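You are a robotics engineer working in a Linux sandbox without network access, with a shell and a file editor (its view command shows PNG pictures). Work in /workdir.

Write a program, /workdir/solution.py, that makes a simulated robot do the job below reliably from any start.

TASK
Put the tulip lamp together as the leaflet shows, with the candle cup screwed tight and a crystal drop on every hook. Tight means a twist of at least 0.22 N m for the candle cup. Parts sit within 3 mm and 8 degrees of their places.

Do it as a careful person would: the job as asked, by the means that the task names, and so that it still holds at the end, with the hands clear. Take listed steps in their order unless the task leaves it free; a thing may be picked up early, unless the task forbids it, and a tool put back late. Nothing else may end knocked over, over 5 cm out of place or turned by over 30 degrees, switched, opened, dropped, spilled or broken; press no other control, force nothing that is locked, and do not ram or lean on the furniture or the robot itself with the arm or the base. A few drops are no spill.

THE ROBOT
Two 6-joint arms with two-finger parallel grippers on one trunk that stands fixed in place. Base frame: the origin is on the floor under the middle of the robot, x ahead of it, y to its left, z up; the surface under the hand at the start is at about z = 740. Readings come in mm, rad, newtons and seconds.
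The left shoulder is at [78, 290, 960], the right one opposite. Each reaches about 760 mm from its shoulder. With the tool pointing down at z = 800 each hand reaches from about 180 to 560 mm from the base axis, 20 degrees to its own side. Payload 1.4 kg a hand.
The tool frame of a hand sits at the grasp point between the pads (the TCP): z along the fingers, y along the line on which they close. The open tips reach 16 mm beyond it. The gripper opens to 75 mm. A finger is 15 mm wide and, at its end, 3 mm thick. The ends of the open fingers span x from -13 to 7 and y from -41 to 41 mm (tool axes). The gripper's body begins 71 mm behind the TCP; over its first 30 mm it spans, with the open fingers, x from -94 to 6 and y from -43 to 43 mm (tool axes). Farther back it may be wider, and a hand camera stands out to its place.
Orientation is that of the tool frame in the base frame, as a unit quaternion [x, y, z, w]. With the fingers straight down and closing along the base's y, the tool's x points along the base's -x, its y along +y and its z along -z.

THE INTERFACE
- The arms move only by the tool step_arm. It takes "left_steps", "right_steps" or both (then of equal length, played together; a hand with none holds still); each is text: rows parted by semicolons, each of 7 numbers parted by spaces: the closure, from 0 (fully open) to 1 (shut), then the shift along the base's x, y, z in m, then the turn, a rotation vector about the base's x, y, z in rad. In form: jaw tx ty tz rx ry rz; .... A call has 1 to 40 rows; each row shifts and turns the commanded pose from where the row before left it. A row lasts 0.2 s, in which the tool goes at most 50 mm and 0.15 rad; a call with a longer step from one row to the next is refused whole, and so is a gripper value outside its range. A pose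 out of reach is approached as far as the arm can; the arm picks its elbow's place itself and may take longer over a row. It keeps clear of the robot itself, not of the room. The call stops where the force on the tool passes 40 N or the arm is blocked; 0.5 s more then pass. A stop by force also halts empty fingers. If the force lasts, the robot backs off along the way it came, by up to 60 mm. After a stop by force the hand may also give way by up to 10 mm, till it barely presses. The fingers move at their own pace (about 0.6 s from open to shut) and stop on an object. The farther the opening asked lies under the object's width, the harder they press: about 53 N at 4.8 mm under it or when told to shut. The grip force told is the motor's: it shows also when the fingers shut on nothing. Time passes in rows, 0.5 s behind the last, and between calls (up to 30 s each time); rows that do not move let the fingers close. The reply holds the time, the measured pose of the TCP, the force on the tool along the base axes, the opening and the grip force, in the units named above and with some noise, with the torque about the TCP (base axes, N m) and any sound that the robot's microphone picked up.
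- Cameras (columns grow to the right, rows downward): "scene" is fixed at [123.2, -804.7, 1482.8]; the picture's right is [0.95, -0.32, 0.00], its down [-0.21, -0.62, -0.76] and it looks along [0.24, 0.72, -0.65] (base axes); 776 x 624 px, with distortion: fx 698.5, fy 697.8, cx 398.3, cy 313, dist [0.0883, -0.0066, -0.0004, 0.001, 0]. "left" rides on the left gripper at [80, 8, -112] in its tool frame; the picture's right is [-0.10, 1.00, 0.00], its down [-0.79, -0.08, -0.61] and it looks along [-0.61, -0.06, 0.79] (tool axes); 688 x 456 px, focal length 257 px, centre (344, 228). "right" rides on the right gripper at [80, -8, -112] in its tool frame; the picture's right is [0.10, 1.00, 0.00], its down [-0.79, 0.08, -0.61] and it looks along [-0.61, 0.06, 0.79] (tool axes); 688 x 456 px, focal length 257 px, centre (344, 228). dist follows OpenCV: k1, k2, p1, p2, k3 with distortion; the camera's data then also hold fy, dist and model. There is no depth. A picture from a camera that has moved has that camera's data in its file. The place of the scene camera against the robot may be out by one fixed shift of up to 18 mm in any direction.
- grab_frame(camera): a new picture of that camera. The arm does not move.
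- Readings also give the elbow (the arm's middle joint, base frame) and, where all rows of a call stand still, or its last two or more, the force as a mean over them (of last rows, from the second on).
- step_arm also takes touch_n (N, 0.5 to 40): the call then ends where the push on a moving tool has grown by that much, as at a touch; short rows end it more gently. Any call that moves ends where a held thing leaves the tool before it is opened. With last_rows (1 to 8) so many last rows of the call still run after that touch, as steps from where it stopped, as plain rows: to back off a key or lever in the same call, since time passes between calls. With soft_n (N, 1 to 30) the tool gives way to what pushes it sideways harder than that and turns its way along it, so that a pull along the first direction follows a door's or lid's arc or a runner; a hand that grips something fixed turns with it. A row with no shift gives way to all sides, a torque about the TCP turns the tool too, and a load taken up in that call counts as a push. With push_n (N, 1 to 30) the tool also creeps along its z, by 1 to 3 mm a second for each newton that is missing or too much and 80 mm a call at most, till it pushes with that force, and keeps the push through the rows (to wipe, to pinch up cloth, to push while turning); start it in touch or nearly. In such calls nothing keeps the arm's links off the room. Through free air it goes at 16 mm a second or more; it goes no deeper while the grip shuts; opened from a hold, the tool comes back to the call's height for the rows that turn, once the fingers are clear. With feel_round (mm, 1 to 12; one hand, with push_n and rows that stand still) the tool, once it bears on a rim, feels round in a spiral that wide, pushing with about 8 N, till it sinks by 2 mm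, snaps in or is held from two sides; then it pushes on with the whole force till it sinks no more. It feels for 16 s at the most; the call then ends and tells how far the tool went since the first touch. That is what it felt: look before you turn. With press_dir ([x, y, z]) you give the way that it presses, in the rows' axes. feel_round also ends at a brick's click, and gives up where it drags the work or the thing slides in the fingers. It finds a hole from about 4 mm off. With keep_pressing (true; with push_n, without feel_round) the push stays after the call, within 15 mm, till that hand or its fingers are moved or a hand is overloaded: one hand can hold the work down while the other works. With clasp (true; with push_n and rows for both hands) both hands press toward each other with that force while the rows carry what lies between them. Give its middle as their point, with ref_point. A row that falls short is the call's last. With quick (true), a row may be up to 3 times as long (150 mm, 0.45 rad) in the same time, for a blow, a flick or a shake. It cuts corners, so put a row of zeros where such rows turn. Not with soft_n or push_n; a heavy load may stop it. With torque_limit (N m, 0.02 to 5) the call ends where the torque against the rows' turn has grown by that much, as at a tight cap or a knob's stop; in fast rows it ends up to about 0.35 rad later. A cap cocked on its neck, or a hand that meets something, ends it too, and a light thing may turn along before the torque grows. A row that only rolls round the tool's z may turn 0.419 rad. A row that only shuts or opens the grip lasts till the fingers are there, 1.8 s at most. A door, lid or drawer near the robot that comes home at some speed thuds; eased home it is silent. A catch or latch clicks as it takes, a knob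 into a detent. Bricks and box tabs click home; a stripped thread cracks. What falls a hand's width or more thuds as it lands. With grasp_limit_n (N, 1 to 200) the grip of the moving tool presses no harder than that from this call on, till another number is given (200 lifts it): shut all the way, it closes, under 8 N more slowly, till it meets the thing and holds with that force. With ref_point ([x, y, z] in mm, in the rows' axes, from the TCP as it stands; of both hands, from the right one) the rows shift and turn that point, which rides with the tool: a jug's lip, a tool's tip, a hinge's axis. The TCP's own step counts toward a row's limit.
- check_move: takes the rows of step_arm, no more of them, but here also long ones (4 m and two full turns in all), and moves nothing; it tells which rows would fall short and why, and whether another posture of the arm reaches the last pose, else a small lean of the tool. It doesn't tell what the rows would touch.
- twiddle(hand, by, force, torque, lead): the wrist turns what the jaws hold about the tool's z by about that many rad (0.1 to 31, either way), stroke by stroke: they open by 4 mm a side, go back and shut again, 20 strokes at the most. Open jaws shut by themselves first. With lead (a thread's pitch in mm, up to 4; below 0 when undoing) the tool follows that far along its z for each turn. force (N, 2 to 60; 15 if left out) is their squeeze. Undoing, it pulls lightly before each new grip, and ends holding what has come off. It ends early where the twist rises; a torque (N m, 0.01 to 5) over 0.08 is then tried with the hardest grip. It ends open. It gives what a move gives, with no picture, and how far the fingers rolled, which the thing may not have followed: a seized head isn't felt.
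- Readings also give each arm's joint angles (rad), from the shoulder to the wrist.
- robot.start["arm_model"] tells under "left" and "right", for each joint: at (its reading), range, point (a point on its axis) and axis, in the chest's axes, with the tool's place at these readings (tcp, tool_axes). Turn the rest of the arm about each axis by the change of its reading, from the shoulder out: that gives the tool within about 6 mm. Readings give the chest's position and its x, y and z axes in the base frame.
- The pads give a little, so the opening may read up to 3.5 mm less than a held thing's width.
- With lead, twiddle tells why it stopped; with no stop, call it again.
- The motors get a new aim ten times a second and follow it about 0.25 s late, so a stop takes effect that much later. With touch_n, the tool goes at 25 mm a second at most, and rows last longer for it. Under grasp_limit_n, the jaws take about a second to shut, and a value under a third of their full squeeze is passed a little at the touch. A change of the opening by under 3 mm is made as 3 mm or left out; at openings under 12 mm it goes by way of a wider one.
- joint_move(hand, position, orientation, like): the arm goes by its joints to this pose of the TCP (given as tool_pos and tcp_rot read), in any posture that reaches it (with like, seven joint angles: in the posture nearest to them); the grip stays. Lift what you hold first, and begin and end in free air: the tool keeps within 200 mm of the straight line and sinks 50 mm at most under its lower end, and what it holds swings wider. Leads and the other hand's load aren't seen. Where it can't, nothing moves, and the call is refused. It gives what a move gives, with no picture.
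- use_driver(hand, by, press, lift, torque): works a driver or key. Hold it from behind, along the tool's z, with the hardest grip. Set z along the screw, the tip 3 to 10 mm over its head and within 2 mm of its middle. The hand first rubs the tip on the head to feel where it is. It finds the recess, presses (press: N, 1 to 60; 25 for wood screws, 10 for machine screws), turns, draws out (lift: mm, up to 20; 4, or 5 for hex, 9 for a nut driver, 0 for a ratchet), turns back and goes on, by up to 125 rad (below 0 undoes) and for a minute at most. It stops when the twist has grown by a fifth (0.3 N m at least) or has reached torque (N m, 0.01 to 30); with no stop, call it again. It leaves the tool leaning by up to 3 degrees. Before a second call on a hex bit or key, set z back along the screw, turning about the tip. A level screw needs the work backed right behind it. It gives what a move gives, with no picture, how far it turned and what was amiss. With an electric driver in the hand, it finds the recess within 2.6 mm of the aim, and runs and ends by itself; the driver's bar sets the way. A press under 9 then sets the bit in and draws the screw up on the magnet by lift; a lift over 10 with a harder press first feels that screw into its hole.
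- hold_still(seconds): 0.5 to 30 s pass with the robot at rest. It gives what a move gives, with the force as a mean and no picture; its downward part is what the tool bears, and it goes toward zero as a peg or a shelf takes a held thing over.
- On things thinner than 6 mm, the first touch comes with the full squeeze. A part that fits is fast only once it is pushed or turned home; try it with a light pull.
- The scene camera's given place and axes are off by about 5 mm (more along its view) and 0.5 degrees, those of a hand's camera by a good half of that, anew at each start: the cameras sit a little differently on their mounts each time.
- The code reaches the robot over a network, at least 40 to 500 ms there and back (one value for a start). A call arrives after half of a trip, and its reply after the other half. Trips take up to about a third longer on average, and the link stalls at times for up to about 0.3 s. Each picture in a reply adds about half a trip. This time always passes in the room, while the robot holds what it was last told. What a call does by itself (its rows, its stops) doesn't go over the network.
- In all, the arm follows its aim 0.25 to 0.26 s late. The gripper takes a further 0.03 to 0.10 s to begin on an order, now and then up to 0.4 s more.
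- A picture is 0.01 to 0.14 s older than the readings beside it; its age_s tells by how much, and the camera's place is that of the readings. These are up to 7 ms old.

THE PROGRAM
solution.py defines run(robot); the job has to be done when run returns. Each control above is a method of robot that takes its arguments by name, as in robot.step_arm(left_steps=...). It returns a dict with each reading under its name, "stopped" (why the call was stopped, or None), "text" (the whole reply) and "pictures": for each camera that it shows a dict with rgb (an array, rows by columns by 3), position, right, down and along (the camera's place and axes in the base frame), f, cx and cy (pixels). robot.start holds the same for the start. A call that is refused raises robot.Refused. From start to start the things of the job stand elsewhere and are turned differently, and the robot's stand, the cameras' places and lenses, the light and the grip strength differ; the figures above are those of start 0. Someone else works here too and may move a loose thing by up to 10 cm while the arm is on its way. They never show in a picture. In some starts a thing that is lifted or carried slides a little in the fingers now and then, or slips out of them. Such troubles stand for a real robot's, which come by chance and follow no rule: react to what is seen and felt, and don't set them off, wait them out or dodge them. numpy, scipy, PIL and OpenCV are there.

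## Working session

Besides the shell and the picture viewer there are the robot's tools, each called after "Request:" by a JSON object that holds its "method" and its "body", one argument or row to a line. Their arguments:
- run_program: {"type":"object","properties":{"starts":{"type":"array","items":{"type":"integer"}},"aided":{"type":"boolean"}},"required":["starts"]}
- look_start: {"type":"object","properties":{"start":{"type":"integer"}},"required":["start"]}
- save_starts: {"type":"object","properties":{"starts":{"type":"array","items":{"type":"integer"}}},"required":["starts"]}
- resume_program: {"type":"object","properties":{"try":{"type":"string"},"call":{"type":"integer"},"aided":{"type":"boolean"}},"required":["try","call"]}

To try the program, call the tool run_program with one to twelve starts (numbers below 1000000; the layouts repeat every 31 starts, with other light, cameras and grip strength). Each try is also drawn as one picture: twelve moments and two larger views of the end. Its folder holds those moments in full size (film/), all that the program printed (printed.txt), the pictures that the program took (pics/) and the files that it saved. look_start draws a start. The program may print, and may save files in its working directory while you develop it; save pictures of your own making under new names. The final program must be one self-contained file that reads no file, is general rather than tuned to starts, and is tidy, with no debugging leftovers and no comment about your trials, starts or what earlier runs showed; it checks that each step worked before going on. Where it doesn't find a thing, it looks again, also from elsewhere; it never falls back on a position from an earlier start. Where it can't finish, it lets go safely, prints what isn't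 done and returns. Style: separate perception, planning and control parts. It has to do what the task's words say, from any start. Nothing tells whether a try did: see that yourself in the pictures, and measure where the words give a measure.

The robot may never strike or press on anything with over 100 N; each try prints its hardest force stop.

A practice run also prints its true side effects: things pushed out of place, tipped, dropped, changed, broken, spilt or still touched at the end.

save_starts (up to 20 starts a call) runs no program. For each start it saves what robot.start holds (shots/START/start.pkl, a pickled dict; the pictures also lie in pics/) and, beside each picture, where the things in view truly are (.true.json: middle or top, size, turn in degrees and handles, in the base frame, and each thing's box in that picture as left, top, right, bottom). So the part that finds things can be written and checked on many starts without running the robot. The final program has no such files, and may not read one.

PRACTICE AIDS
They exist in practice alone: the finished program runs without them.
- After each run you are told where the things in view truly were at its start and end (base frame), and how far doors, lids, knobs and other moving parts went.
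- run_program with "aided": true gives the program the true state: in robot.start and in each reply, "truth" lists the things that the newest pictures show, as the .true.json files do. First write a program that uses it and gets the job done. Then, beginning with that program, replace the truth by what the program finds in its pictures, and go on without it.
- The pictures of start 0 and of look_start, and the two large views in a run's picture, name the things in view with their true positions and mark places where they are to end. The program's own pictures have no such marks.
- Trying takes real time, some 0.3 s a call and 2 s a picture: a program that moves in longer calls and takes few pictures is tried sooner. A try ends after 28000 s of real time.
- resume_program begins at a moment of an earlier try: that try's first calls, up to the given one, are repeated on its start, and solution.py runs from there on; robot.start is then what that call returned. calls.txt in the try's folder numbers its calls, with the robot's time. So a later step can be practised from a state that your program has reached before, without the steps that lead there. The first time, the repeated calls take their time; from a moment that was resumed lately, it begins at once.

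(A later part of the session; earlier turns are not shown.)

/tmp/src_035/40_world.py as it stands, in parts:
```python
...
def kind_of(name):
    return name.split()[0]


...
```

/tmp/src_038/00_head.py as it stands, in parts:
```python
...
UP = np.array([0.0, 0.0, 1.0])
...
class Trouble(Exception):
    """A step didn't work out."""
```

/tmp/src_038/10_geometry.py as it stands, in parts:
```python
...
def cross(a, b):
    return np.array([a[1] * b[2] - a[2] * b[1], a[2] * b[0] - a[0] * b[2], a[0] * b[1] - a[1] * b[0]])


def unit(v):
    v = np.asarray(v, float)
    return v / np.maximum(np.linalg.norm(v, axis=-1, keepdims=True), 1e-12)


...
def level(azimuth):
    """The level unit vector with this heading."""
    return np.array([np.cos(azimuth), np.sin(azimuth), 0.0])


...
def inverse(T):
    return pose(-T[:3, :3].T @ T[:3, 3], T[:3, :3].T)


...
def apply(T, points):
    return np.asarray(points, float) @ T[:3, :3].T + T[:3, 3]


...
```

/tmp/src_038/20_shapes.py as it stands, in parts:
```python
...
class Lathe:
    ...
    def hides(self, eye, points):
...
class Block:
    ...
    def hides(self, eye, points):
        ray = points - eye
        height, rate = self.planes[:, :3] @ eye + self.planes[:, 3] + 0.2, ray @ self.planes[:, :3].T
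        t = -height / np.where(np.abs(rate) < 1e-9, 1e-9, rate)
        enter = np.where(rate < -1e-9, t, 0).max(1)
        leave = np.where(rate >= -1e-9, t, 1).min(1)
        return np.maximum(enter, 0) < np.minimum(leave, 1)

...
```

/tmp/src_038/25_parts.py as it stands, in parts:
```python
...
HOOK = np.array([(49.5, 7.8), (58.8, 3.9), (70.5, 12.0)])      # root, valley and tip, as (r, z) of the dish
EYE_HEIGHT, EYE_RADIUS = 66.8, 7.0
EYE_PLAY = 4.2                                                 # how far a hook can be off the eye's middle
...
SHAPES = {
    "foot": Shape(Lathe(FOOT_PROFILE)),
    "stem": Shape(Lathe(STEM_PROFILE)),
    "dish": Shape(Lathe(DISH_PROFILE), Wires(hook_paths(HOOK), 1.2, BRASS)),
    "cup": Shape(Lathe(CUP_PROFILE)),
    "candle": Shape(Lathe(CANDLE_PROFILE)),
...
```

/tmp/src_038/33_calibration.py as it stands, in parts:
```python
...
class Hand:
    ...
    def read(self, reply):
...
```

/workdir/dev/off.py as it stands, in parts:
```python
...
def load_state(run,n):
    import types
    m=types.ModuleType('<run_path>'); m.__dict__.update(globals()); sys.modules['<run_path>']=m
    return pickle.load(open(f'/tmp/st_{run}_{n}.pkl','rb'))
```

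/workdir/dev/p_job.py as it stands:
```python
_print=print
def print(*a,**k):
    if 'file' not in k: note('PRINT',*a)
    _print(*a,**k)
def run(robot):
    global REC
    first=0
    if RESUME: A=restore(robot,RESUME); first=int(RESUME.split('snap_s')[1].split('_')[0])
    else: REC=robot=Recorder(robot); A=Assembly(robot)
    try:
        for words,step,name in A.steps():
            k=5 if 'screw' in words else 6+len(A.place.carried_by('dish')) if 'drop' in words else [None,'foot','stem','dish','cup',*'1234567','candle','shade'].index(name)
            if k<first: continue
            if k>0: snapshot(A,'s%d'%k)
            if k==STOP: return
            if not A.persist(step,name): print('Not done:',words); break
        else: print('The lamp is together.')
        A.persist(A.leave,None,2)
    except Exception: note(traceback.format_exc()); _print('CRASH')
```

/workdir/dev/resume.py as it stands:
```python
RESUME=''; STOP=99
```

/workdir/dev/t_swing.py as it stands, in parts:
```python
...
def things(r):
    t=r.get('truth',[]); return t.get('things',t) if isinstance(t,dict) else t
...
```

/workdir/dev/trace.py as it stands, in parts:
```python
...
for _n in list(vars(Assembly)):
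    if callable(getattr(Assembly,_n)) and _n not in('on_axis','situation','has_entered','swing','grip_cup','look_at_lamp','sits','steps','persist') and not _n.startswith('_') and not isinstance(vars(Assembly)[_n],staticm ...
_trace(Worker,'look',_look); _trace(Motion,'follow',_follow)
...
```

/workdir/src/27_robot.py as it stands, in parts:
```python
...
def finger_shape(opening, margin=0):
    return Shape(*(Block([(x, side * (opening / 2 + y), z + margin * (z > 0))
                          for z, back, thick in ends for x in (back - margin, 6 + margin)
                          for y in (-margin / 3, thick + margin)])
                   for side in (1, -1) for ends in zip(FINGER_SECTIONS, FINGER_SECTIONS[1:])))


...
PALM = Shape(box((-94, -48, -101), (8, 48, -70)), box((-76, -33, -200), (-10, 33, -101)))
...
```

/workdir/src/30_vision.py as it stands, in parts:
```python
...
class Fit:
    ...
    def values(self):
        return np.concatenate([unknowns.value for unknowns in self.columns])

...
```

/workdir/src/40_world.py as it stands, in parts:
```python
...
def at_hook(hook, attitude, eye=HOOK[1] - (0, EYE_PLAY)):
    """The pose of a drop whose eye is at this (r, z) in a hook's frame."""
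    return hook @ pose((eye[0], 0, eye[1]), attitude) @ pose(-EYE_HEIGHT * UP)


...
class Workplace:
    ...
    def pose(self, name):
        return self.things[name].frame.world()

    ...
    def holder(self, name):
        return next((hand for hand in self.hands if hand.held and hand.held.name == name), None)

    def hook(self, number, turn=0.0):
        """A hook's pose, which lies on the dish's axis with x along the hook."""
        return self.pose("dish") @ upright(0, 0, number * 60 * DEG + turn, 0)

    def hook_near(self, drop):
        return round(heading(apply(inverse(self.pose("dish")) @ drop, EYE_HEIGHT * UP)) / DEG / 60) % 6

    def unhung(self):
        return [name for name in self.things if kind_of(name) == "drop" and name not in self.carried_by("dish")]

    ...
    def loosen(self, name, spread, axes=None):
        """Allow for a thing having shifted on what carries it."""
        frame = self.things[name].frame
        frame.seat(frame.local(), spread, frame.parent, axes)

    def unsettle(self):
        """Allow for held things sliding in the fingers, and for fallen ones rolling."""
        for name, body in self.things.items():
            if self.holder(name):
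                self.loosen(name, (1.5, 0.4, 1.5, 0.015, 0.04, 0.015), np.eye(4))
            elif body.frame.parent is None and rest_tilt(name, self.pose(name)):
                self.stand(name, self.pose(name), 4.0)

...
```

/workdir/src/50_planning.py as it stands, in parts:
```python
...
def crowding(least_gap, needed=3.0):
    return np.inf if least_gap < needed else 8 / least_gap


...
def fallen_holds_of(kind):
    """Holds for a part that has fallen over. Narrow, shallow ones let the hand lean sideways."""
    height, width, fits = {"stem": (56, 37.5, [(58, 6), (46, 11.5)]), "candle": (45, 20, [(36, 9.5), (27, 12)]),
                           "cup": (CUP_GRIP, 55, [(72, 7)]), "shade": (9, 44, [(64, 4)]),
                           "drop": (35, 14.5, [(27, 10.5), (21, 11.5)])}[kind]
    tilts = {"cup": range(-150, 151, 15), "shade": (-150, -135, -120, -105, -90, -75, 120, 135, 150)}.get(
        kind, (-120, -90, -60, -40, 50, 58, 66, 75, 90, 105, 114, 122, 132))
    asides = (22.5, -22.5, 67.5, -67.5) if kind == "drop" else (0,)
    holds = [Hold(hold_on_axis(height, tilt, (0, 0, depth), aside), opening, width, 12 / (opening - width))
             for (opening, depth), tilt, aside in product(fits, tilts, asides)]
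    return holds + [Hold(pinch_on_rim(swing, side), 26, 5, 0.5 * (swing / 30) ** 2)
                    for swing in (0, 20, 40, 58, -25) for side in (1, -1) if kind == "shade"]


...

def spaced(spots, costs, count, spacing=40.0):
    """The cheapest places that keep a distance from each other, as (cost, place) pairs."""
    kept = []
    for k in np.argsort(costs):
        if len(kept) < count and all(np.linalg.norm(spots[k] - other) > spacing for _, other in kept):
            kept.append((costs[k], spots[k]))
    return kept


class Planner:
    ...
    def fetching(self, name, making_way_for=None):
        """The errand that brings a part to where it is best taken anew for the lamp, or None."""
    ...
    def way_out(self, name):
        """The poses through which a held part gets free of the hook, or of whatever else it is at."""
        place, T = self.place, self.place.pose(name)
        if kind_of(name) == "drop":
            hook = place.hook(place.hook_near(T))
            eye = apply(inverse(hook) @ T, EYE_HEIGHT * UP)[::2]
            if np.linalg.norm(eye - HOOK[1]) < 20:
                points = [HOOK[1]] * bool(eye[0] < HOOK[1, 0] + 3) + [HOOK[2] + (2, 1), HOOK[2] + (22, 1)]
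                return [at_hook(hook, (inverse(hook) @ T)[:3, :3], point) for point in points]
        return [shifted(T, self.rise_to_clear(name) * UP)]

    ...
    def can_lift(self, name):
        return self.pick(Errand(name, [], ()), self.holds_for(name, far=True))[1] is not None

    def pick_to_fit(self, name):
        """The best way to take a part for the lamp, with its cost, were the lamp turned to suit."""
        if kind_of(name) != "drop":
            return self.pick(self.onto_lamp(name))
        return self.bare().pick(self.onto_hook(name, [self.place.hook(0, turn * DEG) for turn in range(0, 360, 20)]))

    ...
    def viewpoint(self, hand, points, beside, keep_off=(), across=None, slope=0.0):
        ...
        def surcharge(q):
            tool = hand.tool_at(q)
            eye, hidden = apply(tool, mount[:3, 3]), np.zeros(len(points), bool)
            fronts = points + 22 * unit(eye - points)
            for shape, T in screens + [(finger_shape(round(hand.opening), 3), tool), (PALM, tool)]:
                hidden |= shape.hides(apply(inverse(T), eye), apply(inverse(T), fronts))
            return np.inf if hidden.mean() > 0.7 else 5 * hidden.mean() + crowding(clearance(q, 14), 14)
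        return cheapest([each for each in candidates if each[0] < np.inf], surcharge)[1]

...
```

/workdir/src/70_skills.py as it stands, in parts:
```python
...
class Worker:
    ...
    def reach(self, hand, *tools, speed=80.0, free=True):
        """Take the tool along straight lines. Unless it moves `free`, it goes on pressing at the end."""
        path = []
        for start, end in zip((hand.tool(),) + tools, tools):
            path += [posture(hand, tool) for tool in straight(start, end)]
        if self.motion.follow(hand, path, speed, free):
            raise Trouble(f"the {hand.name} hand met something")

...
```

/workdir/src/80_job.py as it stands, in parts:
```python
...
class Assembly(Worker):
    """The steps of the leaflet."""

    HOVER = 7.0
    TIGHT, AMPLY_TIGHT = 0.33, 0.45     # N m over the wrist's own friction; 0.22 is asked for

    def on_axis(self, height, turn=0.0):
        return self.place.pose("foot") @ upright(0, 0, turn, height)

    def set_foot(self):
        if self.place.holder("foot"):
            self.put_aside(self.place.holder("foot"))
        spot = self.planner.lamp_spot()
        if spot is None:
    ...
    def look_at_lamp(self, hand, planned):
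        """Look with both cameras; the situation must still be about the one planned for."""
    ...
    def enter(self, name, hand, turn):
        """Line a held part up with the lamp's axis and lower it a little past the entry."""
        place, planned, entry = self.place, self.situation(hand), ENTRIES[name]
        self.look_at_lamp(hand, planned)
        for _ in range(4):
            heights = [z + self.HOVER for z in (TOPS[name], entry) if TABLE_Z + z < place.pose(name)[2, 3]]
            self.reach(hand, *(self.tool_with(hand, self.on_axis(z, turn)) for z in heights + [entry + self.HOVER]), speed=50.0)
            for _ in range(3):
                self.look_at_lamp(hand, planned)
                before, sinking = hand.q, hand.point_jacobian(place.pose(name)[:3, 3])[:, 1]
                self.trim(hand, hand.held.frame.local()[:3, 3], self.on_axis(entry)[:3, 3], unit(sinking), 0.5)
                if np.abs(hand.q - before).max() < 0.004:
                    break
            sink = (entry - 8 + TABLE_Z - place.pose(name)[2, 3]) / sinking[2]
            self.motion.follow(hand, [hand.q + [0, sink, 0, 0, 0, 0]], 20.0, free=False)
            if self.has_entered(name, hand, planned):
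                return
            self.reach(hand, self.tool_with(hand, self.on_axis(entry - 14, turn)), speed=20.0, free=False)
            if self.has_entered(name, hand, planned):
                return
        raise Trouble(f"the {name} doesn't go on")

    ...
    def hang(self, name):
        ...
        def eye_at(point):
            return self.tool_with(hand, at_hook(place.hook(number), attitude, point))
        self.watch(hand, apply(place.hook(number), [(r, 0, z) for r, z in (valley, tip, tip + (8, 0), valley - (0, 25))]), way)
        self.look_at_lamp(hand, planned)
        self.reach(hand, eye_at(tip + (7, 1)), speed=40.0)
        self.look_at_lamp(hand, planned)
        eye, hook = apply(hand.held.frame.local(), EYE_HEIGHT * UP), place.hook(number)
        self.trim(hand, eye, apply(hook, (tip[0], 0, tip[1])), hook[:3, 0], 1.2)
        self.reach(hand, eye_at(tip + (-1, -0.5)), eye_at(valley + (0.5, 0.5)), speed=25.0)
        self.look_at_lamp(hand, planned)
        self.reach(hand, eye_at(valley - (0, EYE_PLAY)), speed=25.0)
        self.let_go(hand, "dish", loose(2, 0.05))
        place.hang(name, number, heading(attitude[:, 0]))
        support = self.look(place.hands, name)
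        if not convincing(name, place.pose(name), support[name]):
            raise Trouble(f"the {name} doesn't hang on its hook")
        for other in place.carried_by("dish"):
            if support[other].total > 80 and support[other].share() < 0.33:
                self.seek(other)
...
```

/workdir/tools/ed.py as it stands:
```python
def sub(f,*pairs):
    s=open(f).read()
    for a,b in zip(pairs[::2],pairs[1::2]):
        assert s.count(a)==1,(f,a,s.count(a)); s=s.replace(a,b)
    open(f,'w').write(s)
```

```bash
cd /workdir && python3 - <<'P'
import sys; sys.path.insert(0,'tools')
from ed import sub
sub('src/50_planning.py','''        kind, (-120, -90, -60, -40, 50, 58, 66, 75, 90, 105, 114, 122, 132))
''','''        kind, (-130, -120, -110, -100, -90, -80, -70, -60, -40, 50, 58, 66, 74, 82, 90, 98, 106, 114, 122, 132))
''','''                points = [HOOK[1]] * bool(eye[0] < HOOK[1, 0] + 3) + [HOOK[2] + (2, 1), HOOK[2] + (22, 1)]
                return [at_hook(hook, (inverse(hook) @ T)[:3, :3], point) for point in points]
''','''                along = [HOOK[1]] * bool(eye[0] < HOOK[1, 0] + 3) + [HOOK[2] + (2, 1)]
                points = along if place.is_threaded(name) else [(HOOK[2, 0] + 12, eye[1])]
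                return [at_hook(hook, (inverse(hook) @ T)[:3, :3], point) for point in points + [HOOK[2] + (22, 1)]]
''','''            eye, hidden = apply(tool, mount[:3, 3]), np.zeros(len(points), bool)
            fronts = points + 22 * unit(eye - points)
            for shape, T in screens + [(finger_shape(round(hand.opening), 3), tool), (PALM, tool)]:
                hidden |= shape.hides(apply(inverse(T), eye), apply(inverse(T), fronts))
            return np.inf if hidden.mean() > 0.7 else 5 * hidden.mean() + crowding(clearance(q, 14), 14)
''','''            eye, own = apply(tool, mount[:3, 3]), [(finger_shape(round(hand.opening), 3), tool), (PALM, tool)]
            flanks = np.vstack([points + width * unit(np.cross(target - eye, UP)) for width in (-32, 32)])
            hidden = share_hidden(eye, points + 22 * unit(eye - points), screens + own)
            return np.inf if hidden > 0.7 else 5 * hidden + 4 * share_hidden(eye, flanks, own) + crowding(clearance(q, 14), 14)
''','''def spaced(spots''','''def share_hidden(eye, points, solids):
    return np.any([shape.hides(apply(inverse(T), eye), apply(inverse(T), points)) for shape, T in solids], axis=0).mean()


def spaced(spots''')
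sub('src/40_world.py','''    def unhung(self):''','''    def is_threaded(self, name):
        """Whether a hook passes through a drop's eye."""
        T = self.pose(name)
        r, side, z = apply(inverse(self.hook(self.hook_near(T))) @ T, EYE_HEIGHT * UP)
        return r < HOOK[2, 0] - 2 and np.hypot(side, z - np.interp(r, *HOOK.T)) < EYE_PLAY + 1

    def unhung(self):''','''            if self.holder(name):
                self.loosen(name, (1.5, 0.4, 1.5, 0.015, 0.04, 0.015), np.eye(4))
''','''            if self.holder(name):
                swings = (0.008,) * 3 if kind_of(name) == "drop" else (0.015, 0.04, 0.015)
                self.loosen(name, (1.5, 0.4, 1.5) + swings, np.eye(4))
''')
sub('src/80_job.py','''        self.reach(hand, eye_at(tip + (-1, -0.5)), eye_at(valley + (0.5, 0.5)), speed=25.0)
        self.look_at_lamp(hand, planned)
''','''        self.reach(hand, eye_at(tip + (-3, -1)), eye_at(valley + (0.5, 1)), speed=25.0)
        self.look_at_lamp(hand, planned)
        if not place.is_threaded(name):
            raise Trouble(f"the {name} has missed its hook")
''','''        for _ in range(4):
            heights''','''        for aside in self.TRIES:
            heights''','''self.on_axis(entry)[:3, 3], unit(sinking), 0.5)''','''apply(self.on_axis(entry), aside), unit(sinking), 0.5)''',
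'''    HOVER = 7.0
''','''    HOVER = 7.0
    TRIES = [(0, 0, 0)] * 2 + [2.2 * level(k * np.pi / 2) for k in (0, 2, 1, 3)]       # how far off the axis to aim
''')
P
sed -i "s/'look_at_lamp','sits'/'look_at_lamp','sits'/" dev/trace.py; grep -n "def apply" -A4 src/10_geometry.py; cat > /tmp/t2.py <<'P'
exec(open('/workdir/dev/off.py').read())
import time
A,V=load_state('040_start145',244); W=A.place; P=A.planner; name='drop 5'
for b in W.things.values(): b.shape=SHAPES[kind_of(b.name)]
t=time.time(); print('can_lift',P.can_lift(name),time.time()-t); c,p=P.pick_to_fit(name); print('fit',c,time.time()-t)
e=P.fetching(name); print(e and e.ways[0].goal.round(1),time.time()-t)
P
python3 /tmp/t2.py; n=$(grep -m1 "fit shade" runs/040_start140/log.txt | awk '{print $1}'); tools/ev 040_start140 $n 30 | cut -c1-200
```

```text
76:def apply(T, points):
77-    return np.asarray(points, float) @ T[:3, :3].T + T[:3, 3]
78-
79-
80-def shifted(T, shift):
can_lift True 0.47102952003479004
fit 5.617579273448844 1.4656295776367188
[[ -0.4  -0.9   0.  410. ]
 [  0.    0.    1.   53.4]
 [ -0.9   0.4   0.  747.4]
 [  0.    0.    0.    1. ]] 13.538486242294312
 402  look LR fo:68/1849 sh:48/279 di:69/1196 cu:68/348 dr1:82/273 dr4:78/157 ho:73/76
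 402 fit shade
 402   make_handy shade
 402   pick_up shade
 402    approach shade Pick(right,tilt24,az0) [..1]
 406     look R fo:70/1049 sh:58/238 di:70/579 cu:71/275 dr2:82/174 ho:83/61
 408     look R fo:63/897 sh:57/268 di:66/555 cu:57/203 dr2:77/219 ho:67/50
 414    look R fo:69/1025 sh:68/228 di:69/675 cu:65/196 dr2:71/209 dr3:78/187 ho:73/61 | shade[148.2  26.5  36.7] lean4.3 TRUE c[144.  28.] z31.0 t4 ft0
 414   put_aside R
 414    set_down shade R
 416     look R sh:63/225 | shade[-155.1  139.4   26.2] lean1.1 TRUE c[-155.  139.] z23.0 t1 ft0
 418     let_go R None [..6]
 422     look R sh:65/248
 422 PRINT Trouble: the shade has to be taken anew
 422 recover shade
 424  seek shade
 429    search shade True [335.  17.]
 429   relocate shade True [335.  17. 740.]
 434 fit shade
 434   make_handy shade
 434   pick_up shade
 434    approach shade Pick(right,tilt28,az-33) [..1]
 438     look R sh:69/224
 440     look R sh:70/247
 444    look R sh:72/201 | shade[-147.9  143.8   30.8] lean3.1 TRUE c[-151.  144.] z27.0 t4 ft0
 445   watch R [..4] Way0.0
 446  enter shade R -0.52
 448   look LR fo:68/1743 sh:68/259 di:71/1256 cu:68/205 dr1:82/171 dr2:71/163 dr4:75/232 dr5:81/178 ho:66/72 | shade[ -4.7  -0.1 260.1] lean0.3 TRUE c[-5. -1.] z260.0 t0 ft0
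 451   look LR fo:70/1692 sh:65/311 di:71/1285 dr1:82/171 dr2:74/172 dr4:68/234 dr5:79/185 ho:63/80 | shade[ -2.1  -1.8 180.1] lean0.8 TRUE c[-1. -2.] z180.0 t1 ft0
 457   look LR fo:70/1704 sh:67/306 di:72/1285 dr1:80/171 dr2:68/172 dr4:74/235 dr5:77/184 ho:64/80 | shade[  0.6   0.1 181.5] lean0.1 TRUE c[ 1. -1.] z181.0 t1 ft0
```

```bash
cd /workdir && ls && cat mk.sh build.sh && wc -l src/*.py
```

```text
build.sh
dev
mk.sh
pics
runs
shots
solution.py
src
start0
tools
view
#!/bin/bash
# [STOP=step] mk.sh [snapshot path under runs/]: dev build
cd /workdir; echo "RESUME='$1'; STOP=${STOP:-99}" > dev/resume.py; ./build.sh dev/harness.py dev/trace.py dev/p_job.py dev/resume.py $EXTRA
#!/bin/bash
# build.sh [dev files...]: concatenates the sources (and optional dev code) into solution.py
cd /workdir
python3 - "$@" <<'P'
import sys,glob
parts=[open(f).read().strip('\n') for f in sorted(glob.glob('src/*.py'))+sys.argv[1:]]
open('solution.py','w').write('\n\n\n'.join(parts)+'\n')
P
python3 -m py_compile solution.py && rm -rf __pycache__ && wc -l solution.py
    22 src/00_head.py
   110 src/10_geometry.py
   245 src/20_shapes.py
    77 src/25_parts.py
   141 src/27_robot.py
   288 src/30_vision.py
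   130 src/33_calibration.py
   157 src/35_search.py
   315 src/40_world.py
   544 src/50_planning.py
   168 src/60_control.py
   291 src/70_skills.py
   266 src/80_job.py
  2754 total
```

```bash
cd /workdir && ./mk.sh && ls runs | tail -20
```

```text
2923 solution.py
036_start106
037_start105
038_start10
038_start2
038_start3
038_start4
039_start11
039_start15
039_start3
039_start4
039_start6
039_start9
040_start131
040_start138
040_start140
040_start141
040_start142
040_start144
040_start145
040_start146
```

```bash
cd /workdir && cat src/80_job.py
```

```text
# ======================================================================
# The job
# ======================================================================

class Assembly(Worker):
    """The steps of the leaflet."""

    HOVER = 7.0
    TRIES = [(0, 0, 0)] * 2 + [2.2 * level(k * np.pi / 2) for k in (0, 2, 1, 3)]       # how far off the axis to aim
    TIGHT, AMPLY_TIGHT = 0.33, 0.45     # N m over the wrist's own friction; 0.22 is asked for

    def on_axis(self, height, turn=0.0):
        return self.place.pose("foot") @ upright(0, 0, turn, height)

    def set_foot(self):
        if self.place.holder("foot"):
            self.put_aside(self.place.holder("foot"))
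        spot = self.planner.lamp_spot()
        if spot is None:
            raise Trouble("there is no place to build the lamp")
        if np.linalg.norm(spot - self.place.pose("foot")[:3, 3]) > 20:
            errand = self.planner.onto_table("foot", spot)
            self.set_down(errand, self.pick_up(errand))

    def situation(self, hand):
        """Where two opposite points of the lamp are, and where on its part a hand holds."""
        return np.vstack([apply(self.place.pose("foot"), [(50, 0, 0), (-50, 0, 0)]), inverse(hand.held.frame.local())[:3, 3]])

    def look_at_lamp(self, hand, planned):
        """Look with both cameras; the situation must still be about the one planned for."""
        support = self.look(self.place.hands, "foot")
        *moved, slid = np.linalg.norm(self.situation(hand) - planned, axis=1)
        if not support["foot"].sure() or max(moved) > 15:
            raise Trouble("the lamp has been moved")
        if support[hand.held.name].doubtful() or slid > 10:
            raise Trouble(f"the {hand.held.name} doesn't sit in the hand as it should")

    # ---- parts that go on the lamp's axis

    def fit(self, name):
        """Put a part on the lamp and see that it sits there."""
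        place, seat = self.place, THREAD_START if name == "cup" else SEATS[name]
        if not self.sits(name, seat):
            hand, turn = self.bring(name)
            self.enter(name, hand, turn)
            self.reach(hand, self.tool_with(hand, self.on_axis(seat - 2, turn)), speed=50.0, free=False)
            self.let_go(hand, "foot", (1, 1, 3, 0.02, 0.02, 0.05))
            if not (self.sees(name) and self.sits(name, seat)):
                raise Trouble(f"the {name} doesn't sit in its place")

    def sits(self, name, seat):
        T = inverse(self.on_axis(seat)) @ self.place.pose(name)
        return (name in self.place.carried_by("foot") and np.hypot(*T[:2, 3]) < 3 and -5 < T[2, 3] < 2.5
                and lean(T) < 6 * DEG)

    def bring(self, name):
        """Take a part and hold it over the lamp, watched by the other hand. Returns the hand and the part's turn."""
        self.make_handy(name)
        hand = self.pick_up(self.planner.onto_lamp(name))
        way = self.carry(self.planner.onto_lamp(name), hand)
        self.watch(hand, [self.on_axis(ENTRIES[name] + z)[:3, 3] for z in (-25, -5, 10, 30)], way)
        return hand, heading((inverse(self.place.pose("foot")) @ way.goal)[:, 0])

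    def enter(self, name, hand, turn):
        """Line a held part up with the lamp's axis and lower it a little past the entry."""
        place, planned, entry = self.place, self.situation(hand), ENTRIES[name]
        self.look_at_lamp(hand, planned)
        for aside in self.TRIES:
            heights = [z + self.HOVER for z in (TOPS[name], entry) if TABLE_Z + z < place.pose(name)[2, 3]]
            self.reach(hand, *(self.tool_with(hand, self.on_axis(z, turn)) for z in heights + [entry + self.HOVER]), speed=50.0)
            for _ in range(3):
                self.look_at_lamp(hand, planned)
                before, sinking = hand.q, hand.point_jacobian(place.pose(name)[:3, 3])[:, 1]
                self.trim(hand, hand.held.frame.local()[:3, 3], apply(self.on_axis(entry), aside), unit(sinking), 0.5)
                if np.abs(hand.q - before).max() < 0.004:
                    break
            sink = (entry - 8 + TABLE_Z - place.pose(name)[2, 3]) / sinking[2]
            self.motion.follow(hand, [hand.q + [0, sink, 0, 0, 0, 0]], 20.0, free=False)
            if self.has_entered(name, hand, planned):
                return
            self.reach(hand, self.tool_with(hand, self.on_axis(entry - 14, turn)), speed=20.0, free=False)
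            if self.has_entered(name, hand, planned):
                return
        raise Trouble(f"the {name} doesn't go on")

    def has_entered(self, name, hand, planned):
        self.look_at_lamp(hand, planned)
        offset = (inverse(self.on_axis(ENTRIES[name])) @ self.place.pose(name))[:3, 3]
        return offset[2] < -3.5 and np.hypot(*offset[:2]) < 5

    # ---- turning the cup

    def get_round_cup(self, angle):
        """Bring a hand to the cup to turn it. Returns the hand, the turn it is at and the stroke it can make."""
        place = self.place
        for _ in range(3):
            plan = self.planner.turning(angle)
            if plan is None:
                raise Trouble("no hand can turn the cup")
            hand, hold, start, stroke = plan
            tools = [on_cup(place.pose("cup"), hold, turn) for turn in np.linspace(start, start - stroke, 5)]
            if self.approach("foot", Pick(hand, hold, inverse(place.pose("foot")) @ tools[0]), tools[1:]):
                return hand, start, stroke
        raise Trouble("the lamp keeps being moved")

    def swing(self, hand, start, end, speed=300.0, free=False):
        """Take the hand round the cup from one turn to another."""
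        T = self.place.pose("cup")
        turns = np.linspace(start, end, int(abs(end - start) / 0.1) + 2)[1:]
        self.reach(hand, *(on_cup(T, hand.hold, turn) for turn in turns), speed=speed, free=free)

    def grip_cup(self, hand):
        self.motion.jaws(hand, 0)
        if not hand.grips():
            raise Trouble("the fingers missed the cup")

    def release_cup(self, hand, turned_by):
        """Open the fingers and see how the lamp stands. Returns how far it has turned more than expected."""
        place, expected = self.place, self.place.pose("foot") @ upright(0, 0, turned_by, 0)
        dragged = upright(*apply(hand.tool() @ inverse(hand.hold.tool), CUP_GRIP * UP)[:2], heading(expected[:, 0]))
        self.motion.jaws(hand, hand.hold.opening)
        views = [place.view(hand)]
        T = place.best_pose("foot", [expected, dragged], standing(5, 0.1), views)[0]
        place.stand("foot", place.best_turn("foot", T, views)[0], 2.0)
        place.loosen("cup", (0, 0, 1, 0, 0, 0))
        if not place.refine(views, (5, 3, 2))["foot"].sure():
            raise Trouble("the lamp isn't where the fingers left it")
        return wrap(heading(place.pose("foot")[:, 0]) - heading(expected[:, 0]))

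    def screw_cup(self):
        """Run the cup down till the lamp turns along; then bear down on it and tighten it."""
        hand, start, stroke = self.get_round_cup(210 * DEG)
        end, twists = start - stroke, []
        for count in range(int(12 * np.pi / stroke)):
            if count:
                self.swing(hand, end, start, free=True)
            self.grip_cup(hand)
            self.swing(hand, start, end)
            twists.append(self.motion.twist(hand))
            dragged = abs(self.release_cup(hand, 0.0)) > 10 * DEG
            if (dragged or twists[-1] > np.median(twists) + 0.09) and count * stroke > 3 * np.pi:
                self.swing(hand, end, start - stroke / 4, free=True)
                if self.tighten(hand, start - stroke / 4, end, min(np.median(twists), 0.15)):
                    self.withdraw(hand, 40)
                    return
        raise Trouble("the cup doesn't get tight")

    def tighten(self, hand, start, end, friction):
        self.grip_cup(hand)
        turns, twist = np.arange(start, end, -8 * DEG), 0.0
        for k, (before, after) in enumerate(zip(turns, turns[1:])):
            if k in (0, 5):
                self.motion.bear_down(hand, 18 if k == 0 else 26)
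            self.swing(hand, before, after, speed=100.0)
            twist = max(twist, self.motion.twist(hand) - friction)
            if twist > self.AMPLY_TIGHT:
                break
        self.motion.bear_down(hand, 0)
        self.release_cup(hand, 0.0)
        return twist > self.TIGHT

    def turn_lamp(self, angle):
        """Turn the whole lamp clockwise, the way that tightens the cup."""
        while angle > 12 * DEG:
            hand, start, stroke = self.get_round_cup(angle)
            self.grip_cup(hand)
            self.swing(hand, start, start - stroke, speed=100.0)
            self.release_cup(hand, -stroke)
            self.withdraw(hand, 40)
            angle -= stroke

    # ---- drops

    def hang(self, name):
        """Hang a drop on a free hook and see that it hangs there."""
        place, planner = self.place, self.planner
        if name in place.carried_by("dish"):
            return
        if not place.holder(name):
            self.make_handy(name)
            self.turn_lamp(planner.turn_for(name))
        hand = self.pick_up(planner.onto_hook(name, map(place.hook, place.free_hooks())))
        way = self.carry(planner.onto_hook(name, map(place.hook, place.free_hooks())), hand)
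        number, planned, (valley, tip) = place.hook_near(way.goal), self.situation(hand), HOOK[1:]
        attitude = (inverse(place.hook(number)) @ way.goal)[:3, :3]

        def eye_at(point):
            return self.tool_with(hand, at_hook(place.hook(number), attitude, point))
        self.watch(hand, apply(place.hook(number), [(r, 0, z) for r, z in (valley, tip, tip + (8, 0), valley - (0, 25))]), way)
        self.look_at_lamp(hand, planned)
        self.reach(hand, eye_at(tip + (7, 1)), speed=40.0)
        self.look_at_lamp(hand, planned)
        eye, hook = apply(hand.held.frame.local(), EYE_HEIGHT * UP), place.hook(number)
        self.trim(hand, eye, apply(hook, (tip[0], 0, tip[1])), hook[:3, 0], 1.2)
        self.reach(hand, eye_at(tip + (-3, -1)), eye_at(valley + (0.5, 1)), speed=25.0)
        self.look_at_lamp(hand, planned)
        if not place.is_threaded(name):
            raise Trouble(f"the {name} has missed its hook")
        self.reach(hand, eye_at(valley - (0, EYE_PLAY)), speed=25.0)
        self.let_go(hand, "dish", loose(2, 0.05))
        place.hang(name, number, heading(attitude[:, 0]))
        support = self.look(place.hands, name)
        if not convincing(name, place.pose(name), support[name]):
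            raise Trouble(f"the {name} doesn't hang on its hook")
        for other in place.carried_by("dish"):
            if support[other].total > 80 and support[other].share() < 0.33:
                self.seek(other)

    # ---- the whole

    def steps(self):
        """Each step's words, what does it, and the thing that it is about."""
        yield "look over the table", self.survey, None
        yield "stand the foot", self.set_foot, "foot"
        for name in ("stem", "dish", "cup"):
            yield f"put the {name} on", partial(self.fit, name), name
        yield "screw the cup tight", self.screw_cup, "cup"
        while self.place.unhung():
            name = self.planner.next_drop()[0]
            yield "hang the drops", partial(self.hang, name), name
        for name in ("candle", "shade"):
            yield f"put the {name} in", partial(self.fit, name), name

    def recover(self, name):
        """After a step went wrong, get the hands free and find the lamp and the step's things again."""
        place = self.place
        self.back_out()
        for each in dict.fromkeys(self.handled + [name, "foot"]) if name else ():
            hand = place.holder(each)
            if hand is None:
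                self.seek(each)
            elif not (self.sees(each) and each == name):
                self.put_aside(hand)

    def persist(self, step, name, attempts=6):
        """Do a step, starting it anew if it goes wrong. Returns whether it got done."""
        self.handled = []
        for attempt in range(attempts):
            try:
                if attempt:
                    self.recover(name)
                step()
                return True
            except (Trouble, self.motion.robot.Refused) as trouble:
                print(f"Trouble: {trouble}")
        return False

    def leave(self):
        """End with empty hands, clear of everything."""
        self.back_out()
        for hand in self.place.hands:
            if hand.held:
                self.put_aside(hand)
        for hand in self.place.hands:
            self.park(hand)


def run(robot):
    assembly = Assembly(robot)
    for words, step, name in assembly.steps():
        if not assembly.persist(step, name):
            print(f"Not done: {words}, and all that comes after it in the leaflet.")
            break
    else:
        print("The lamp is together.")
    assembly.persist(assembly.leave, None, 2)
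```

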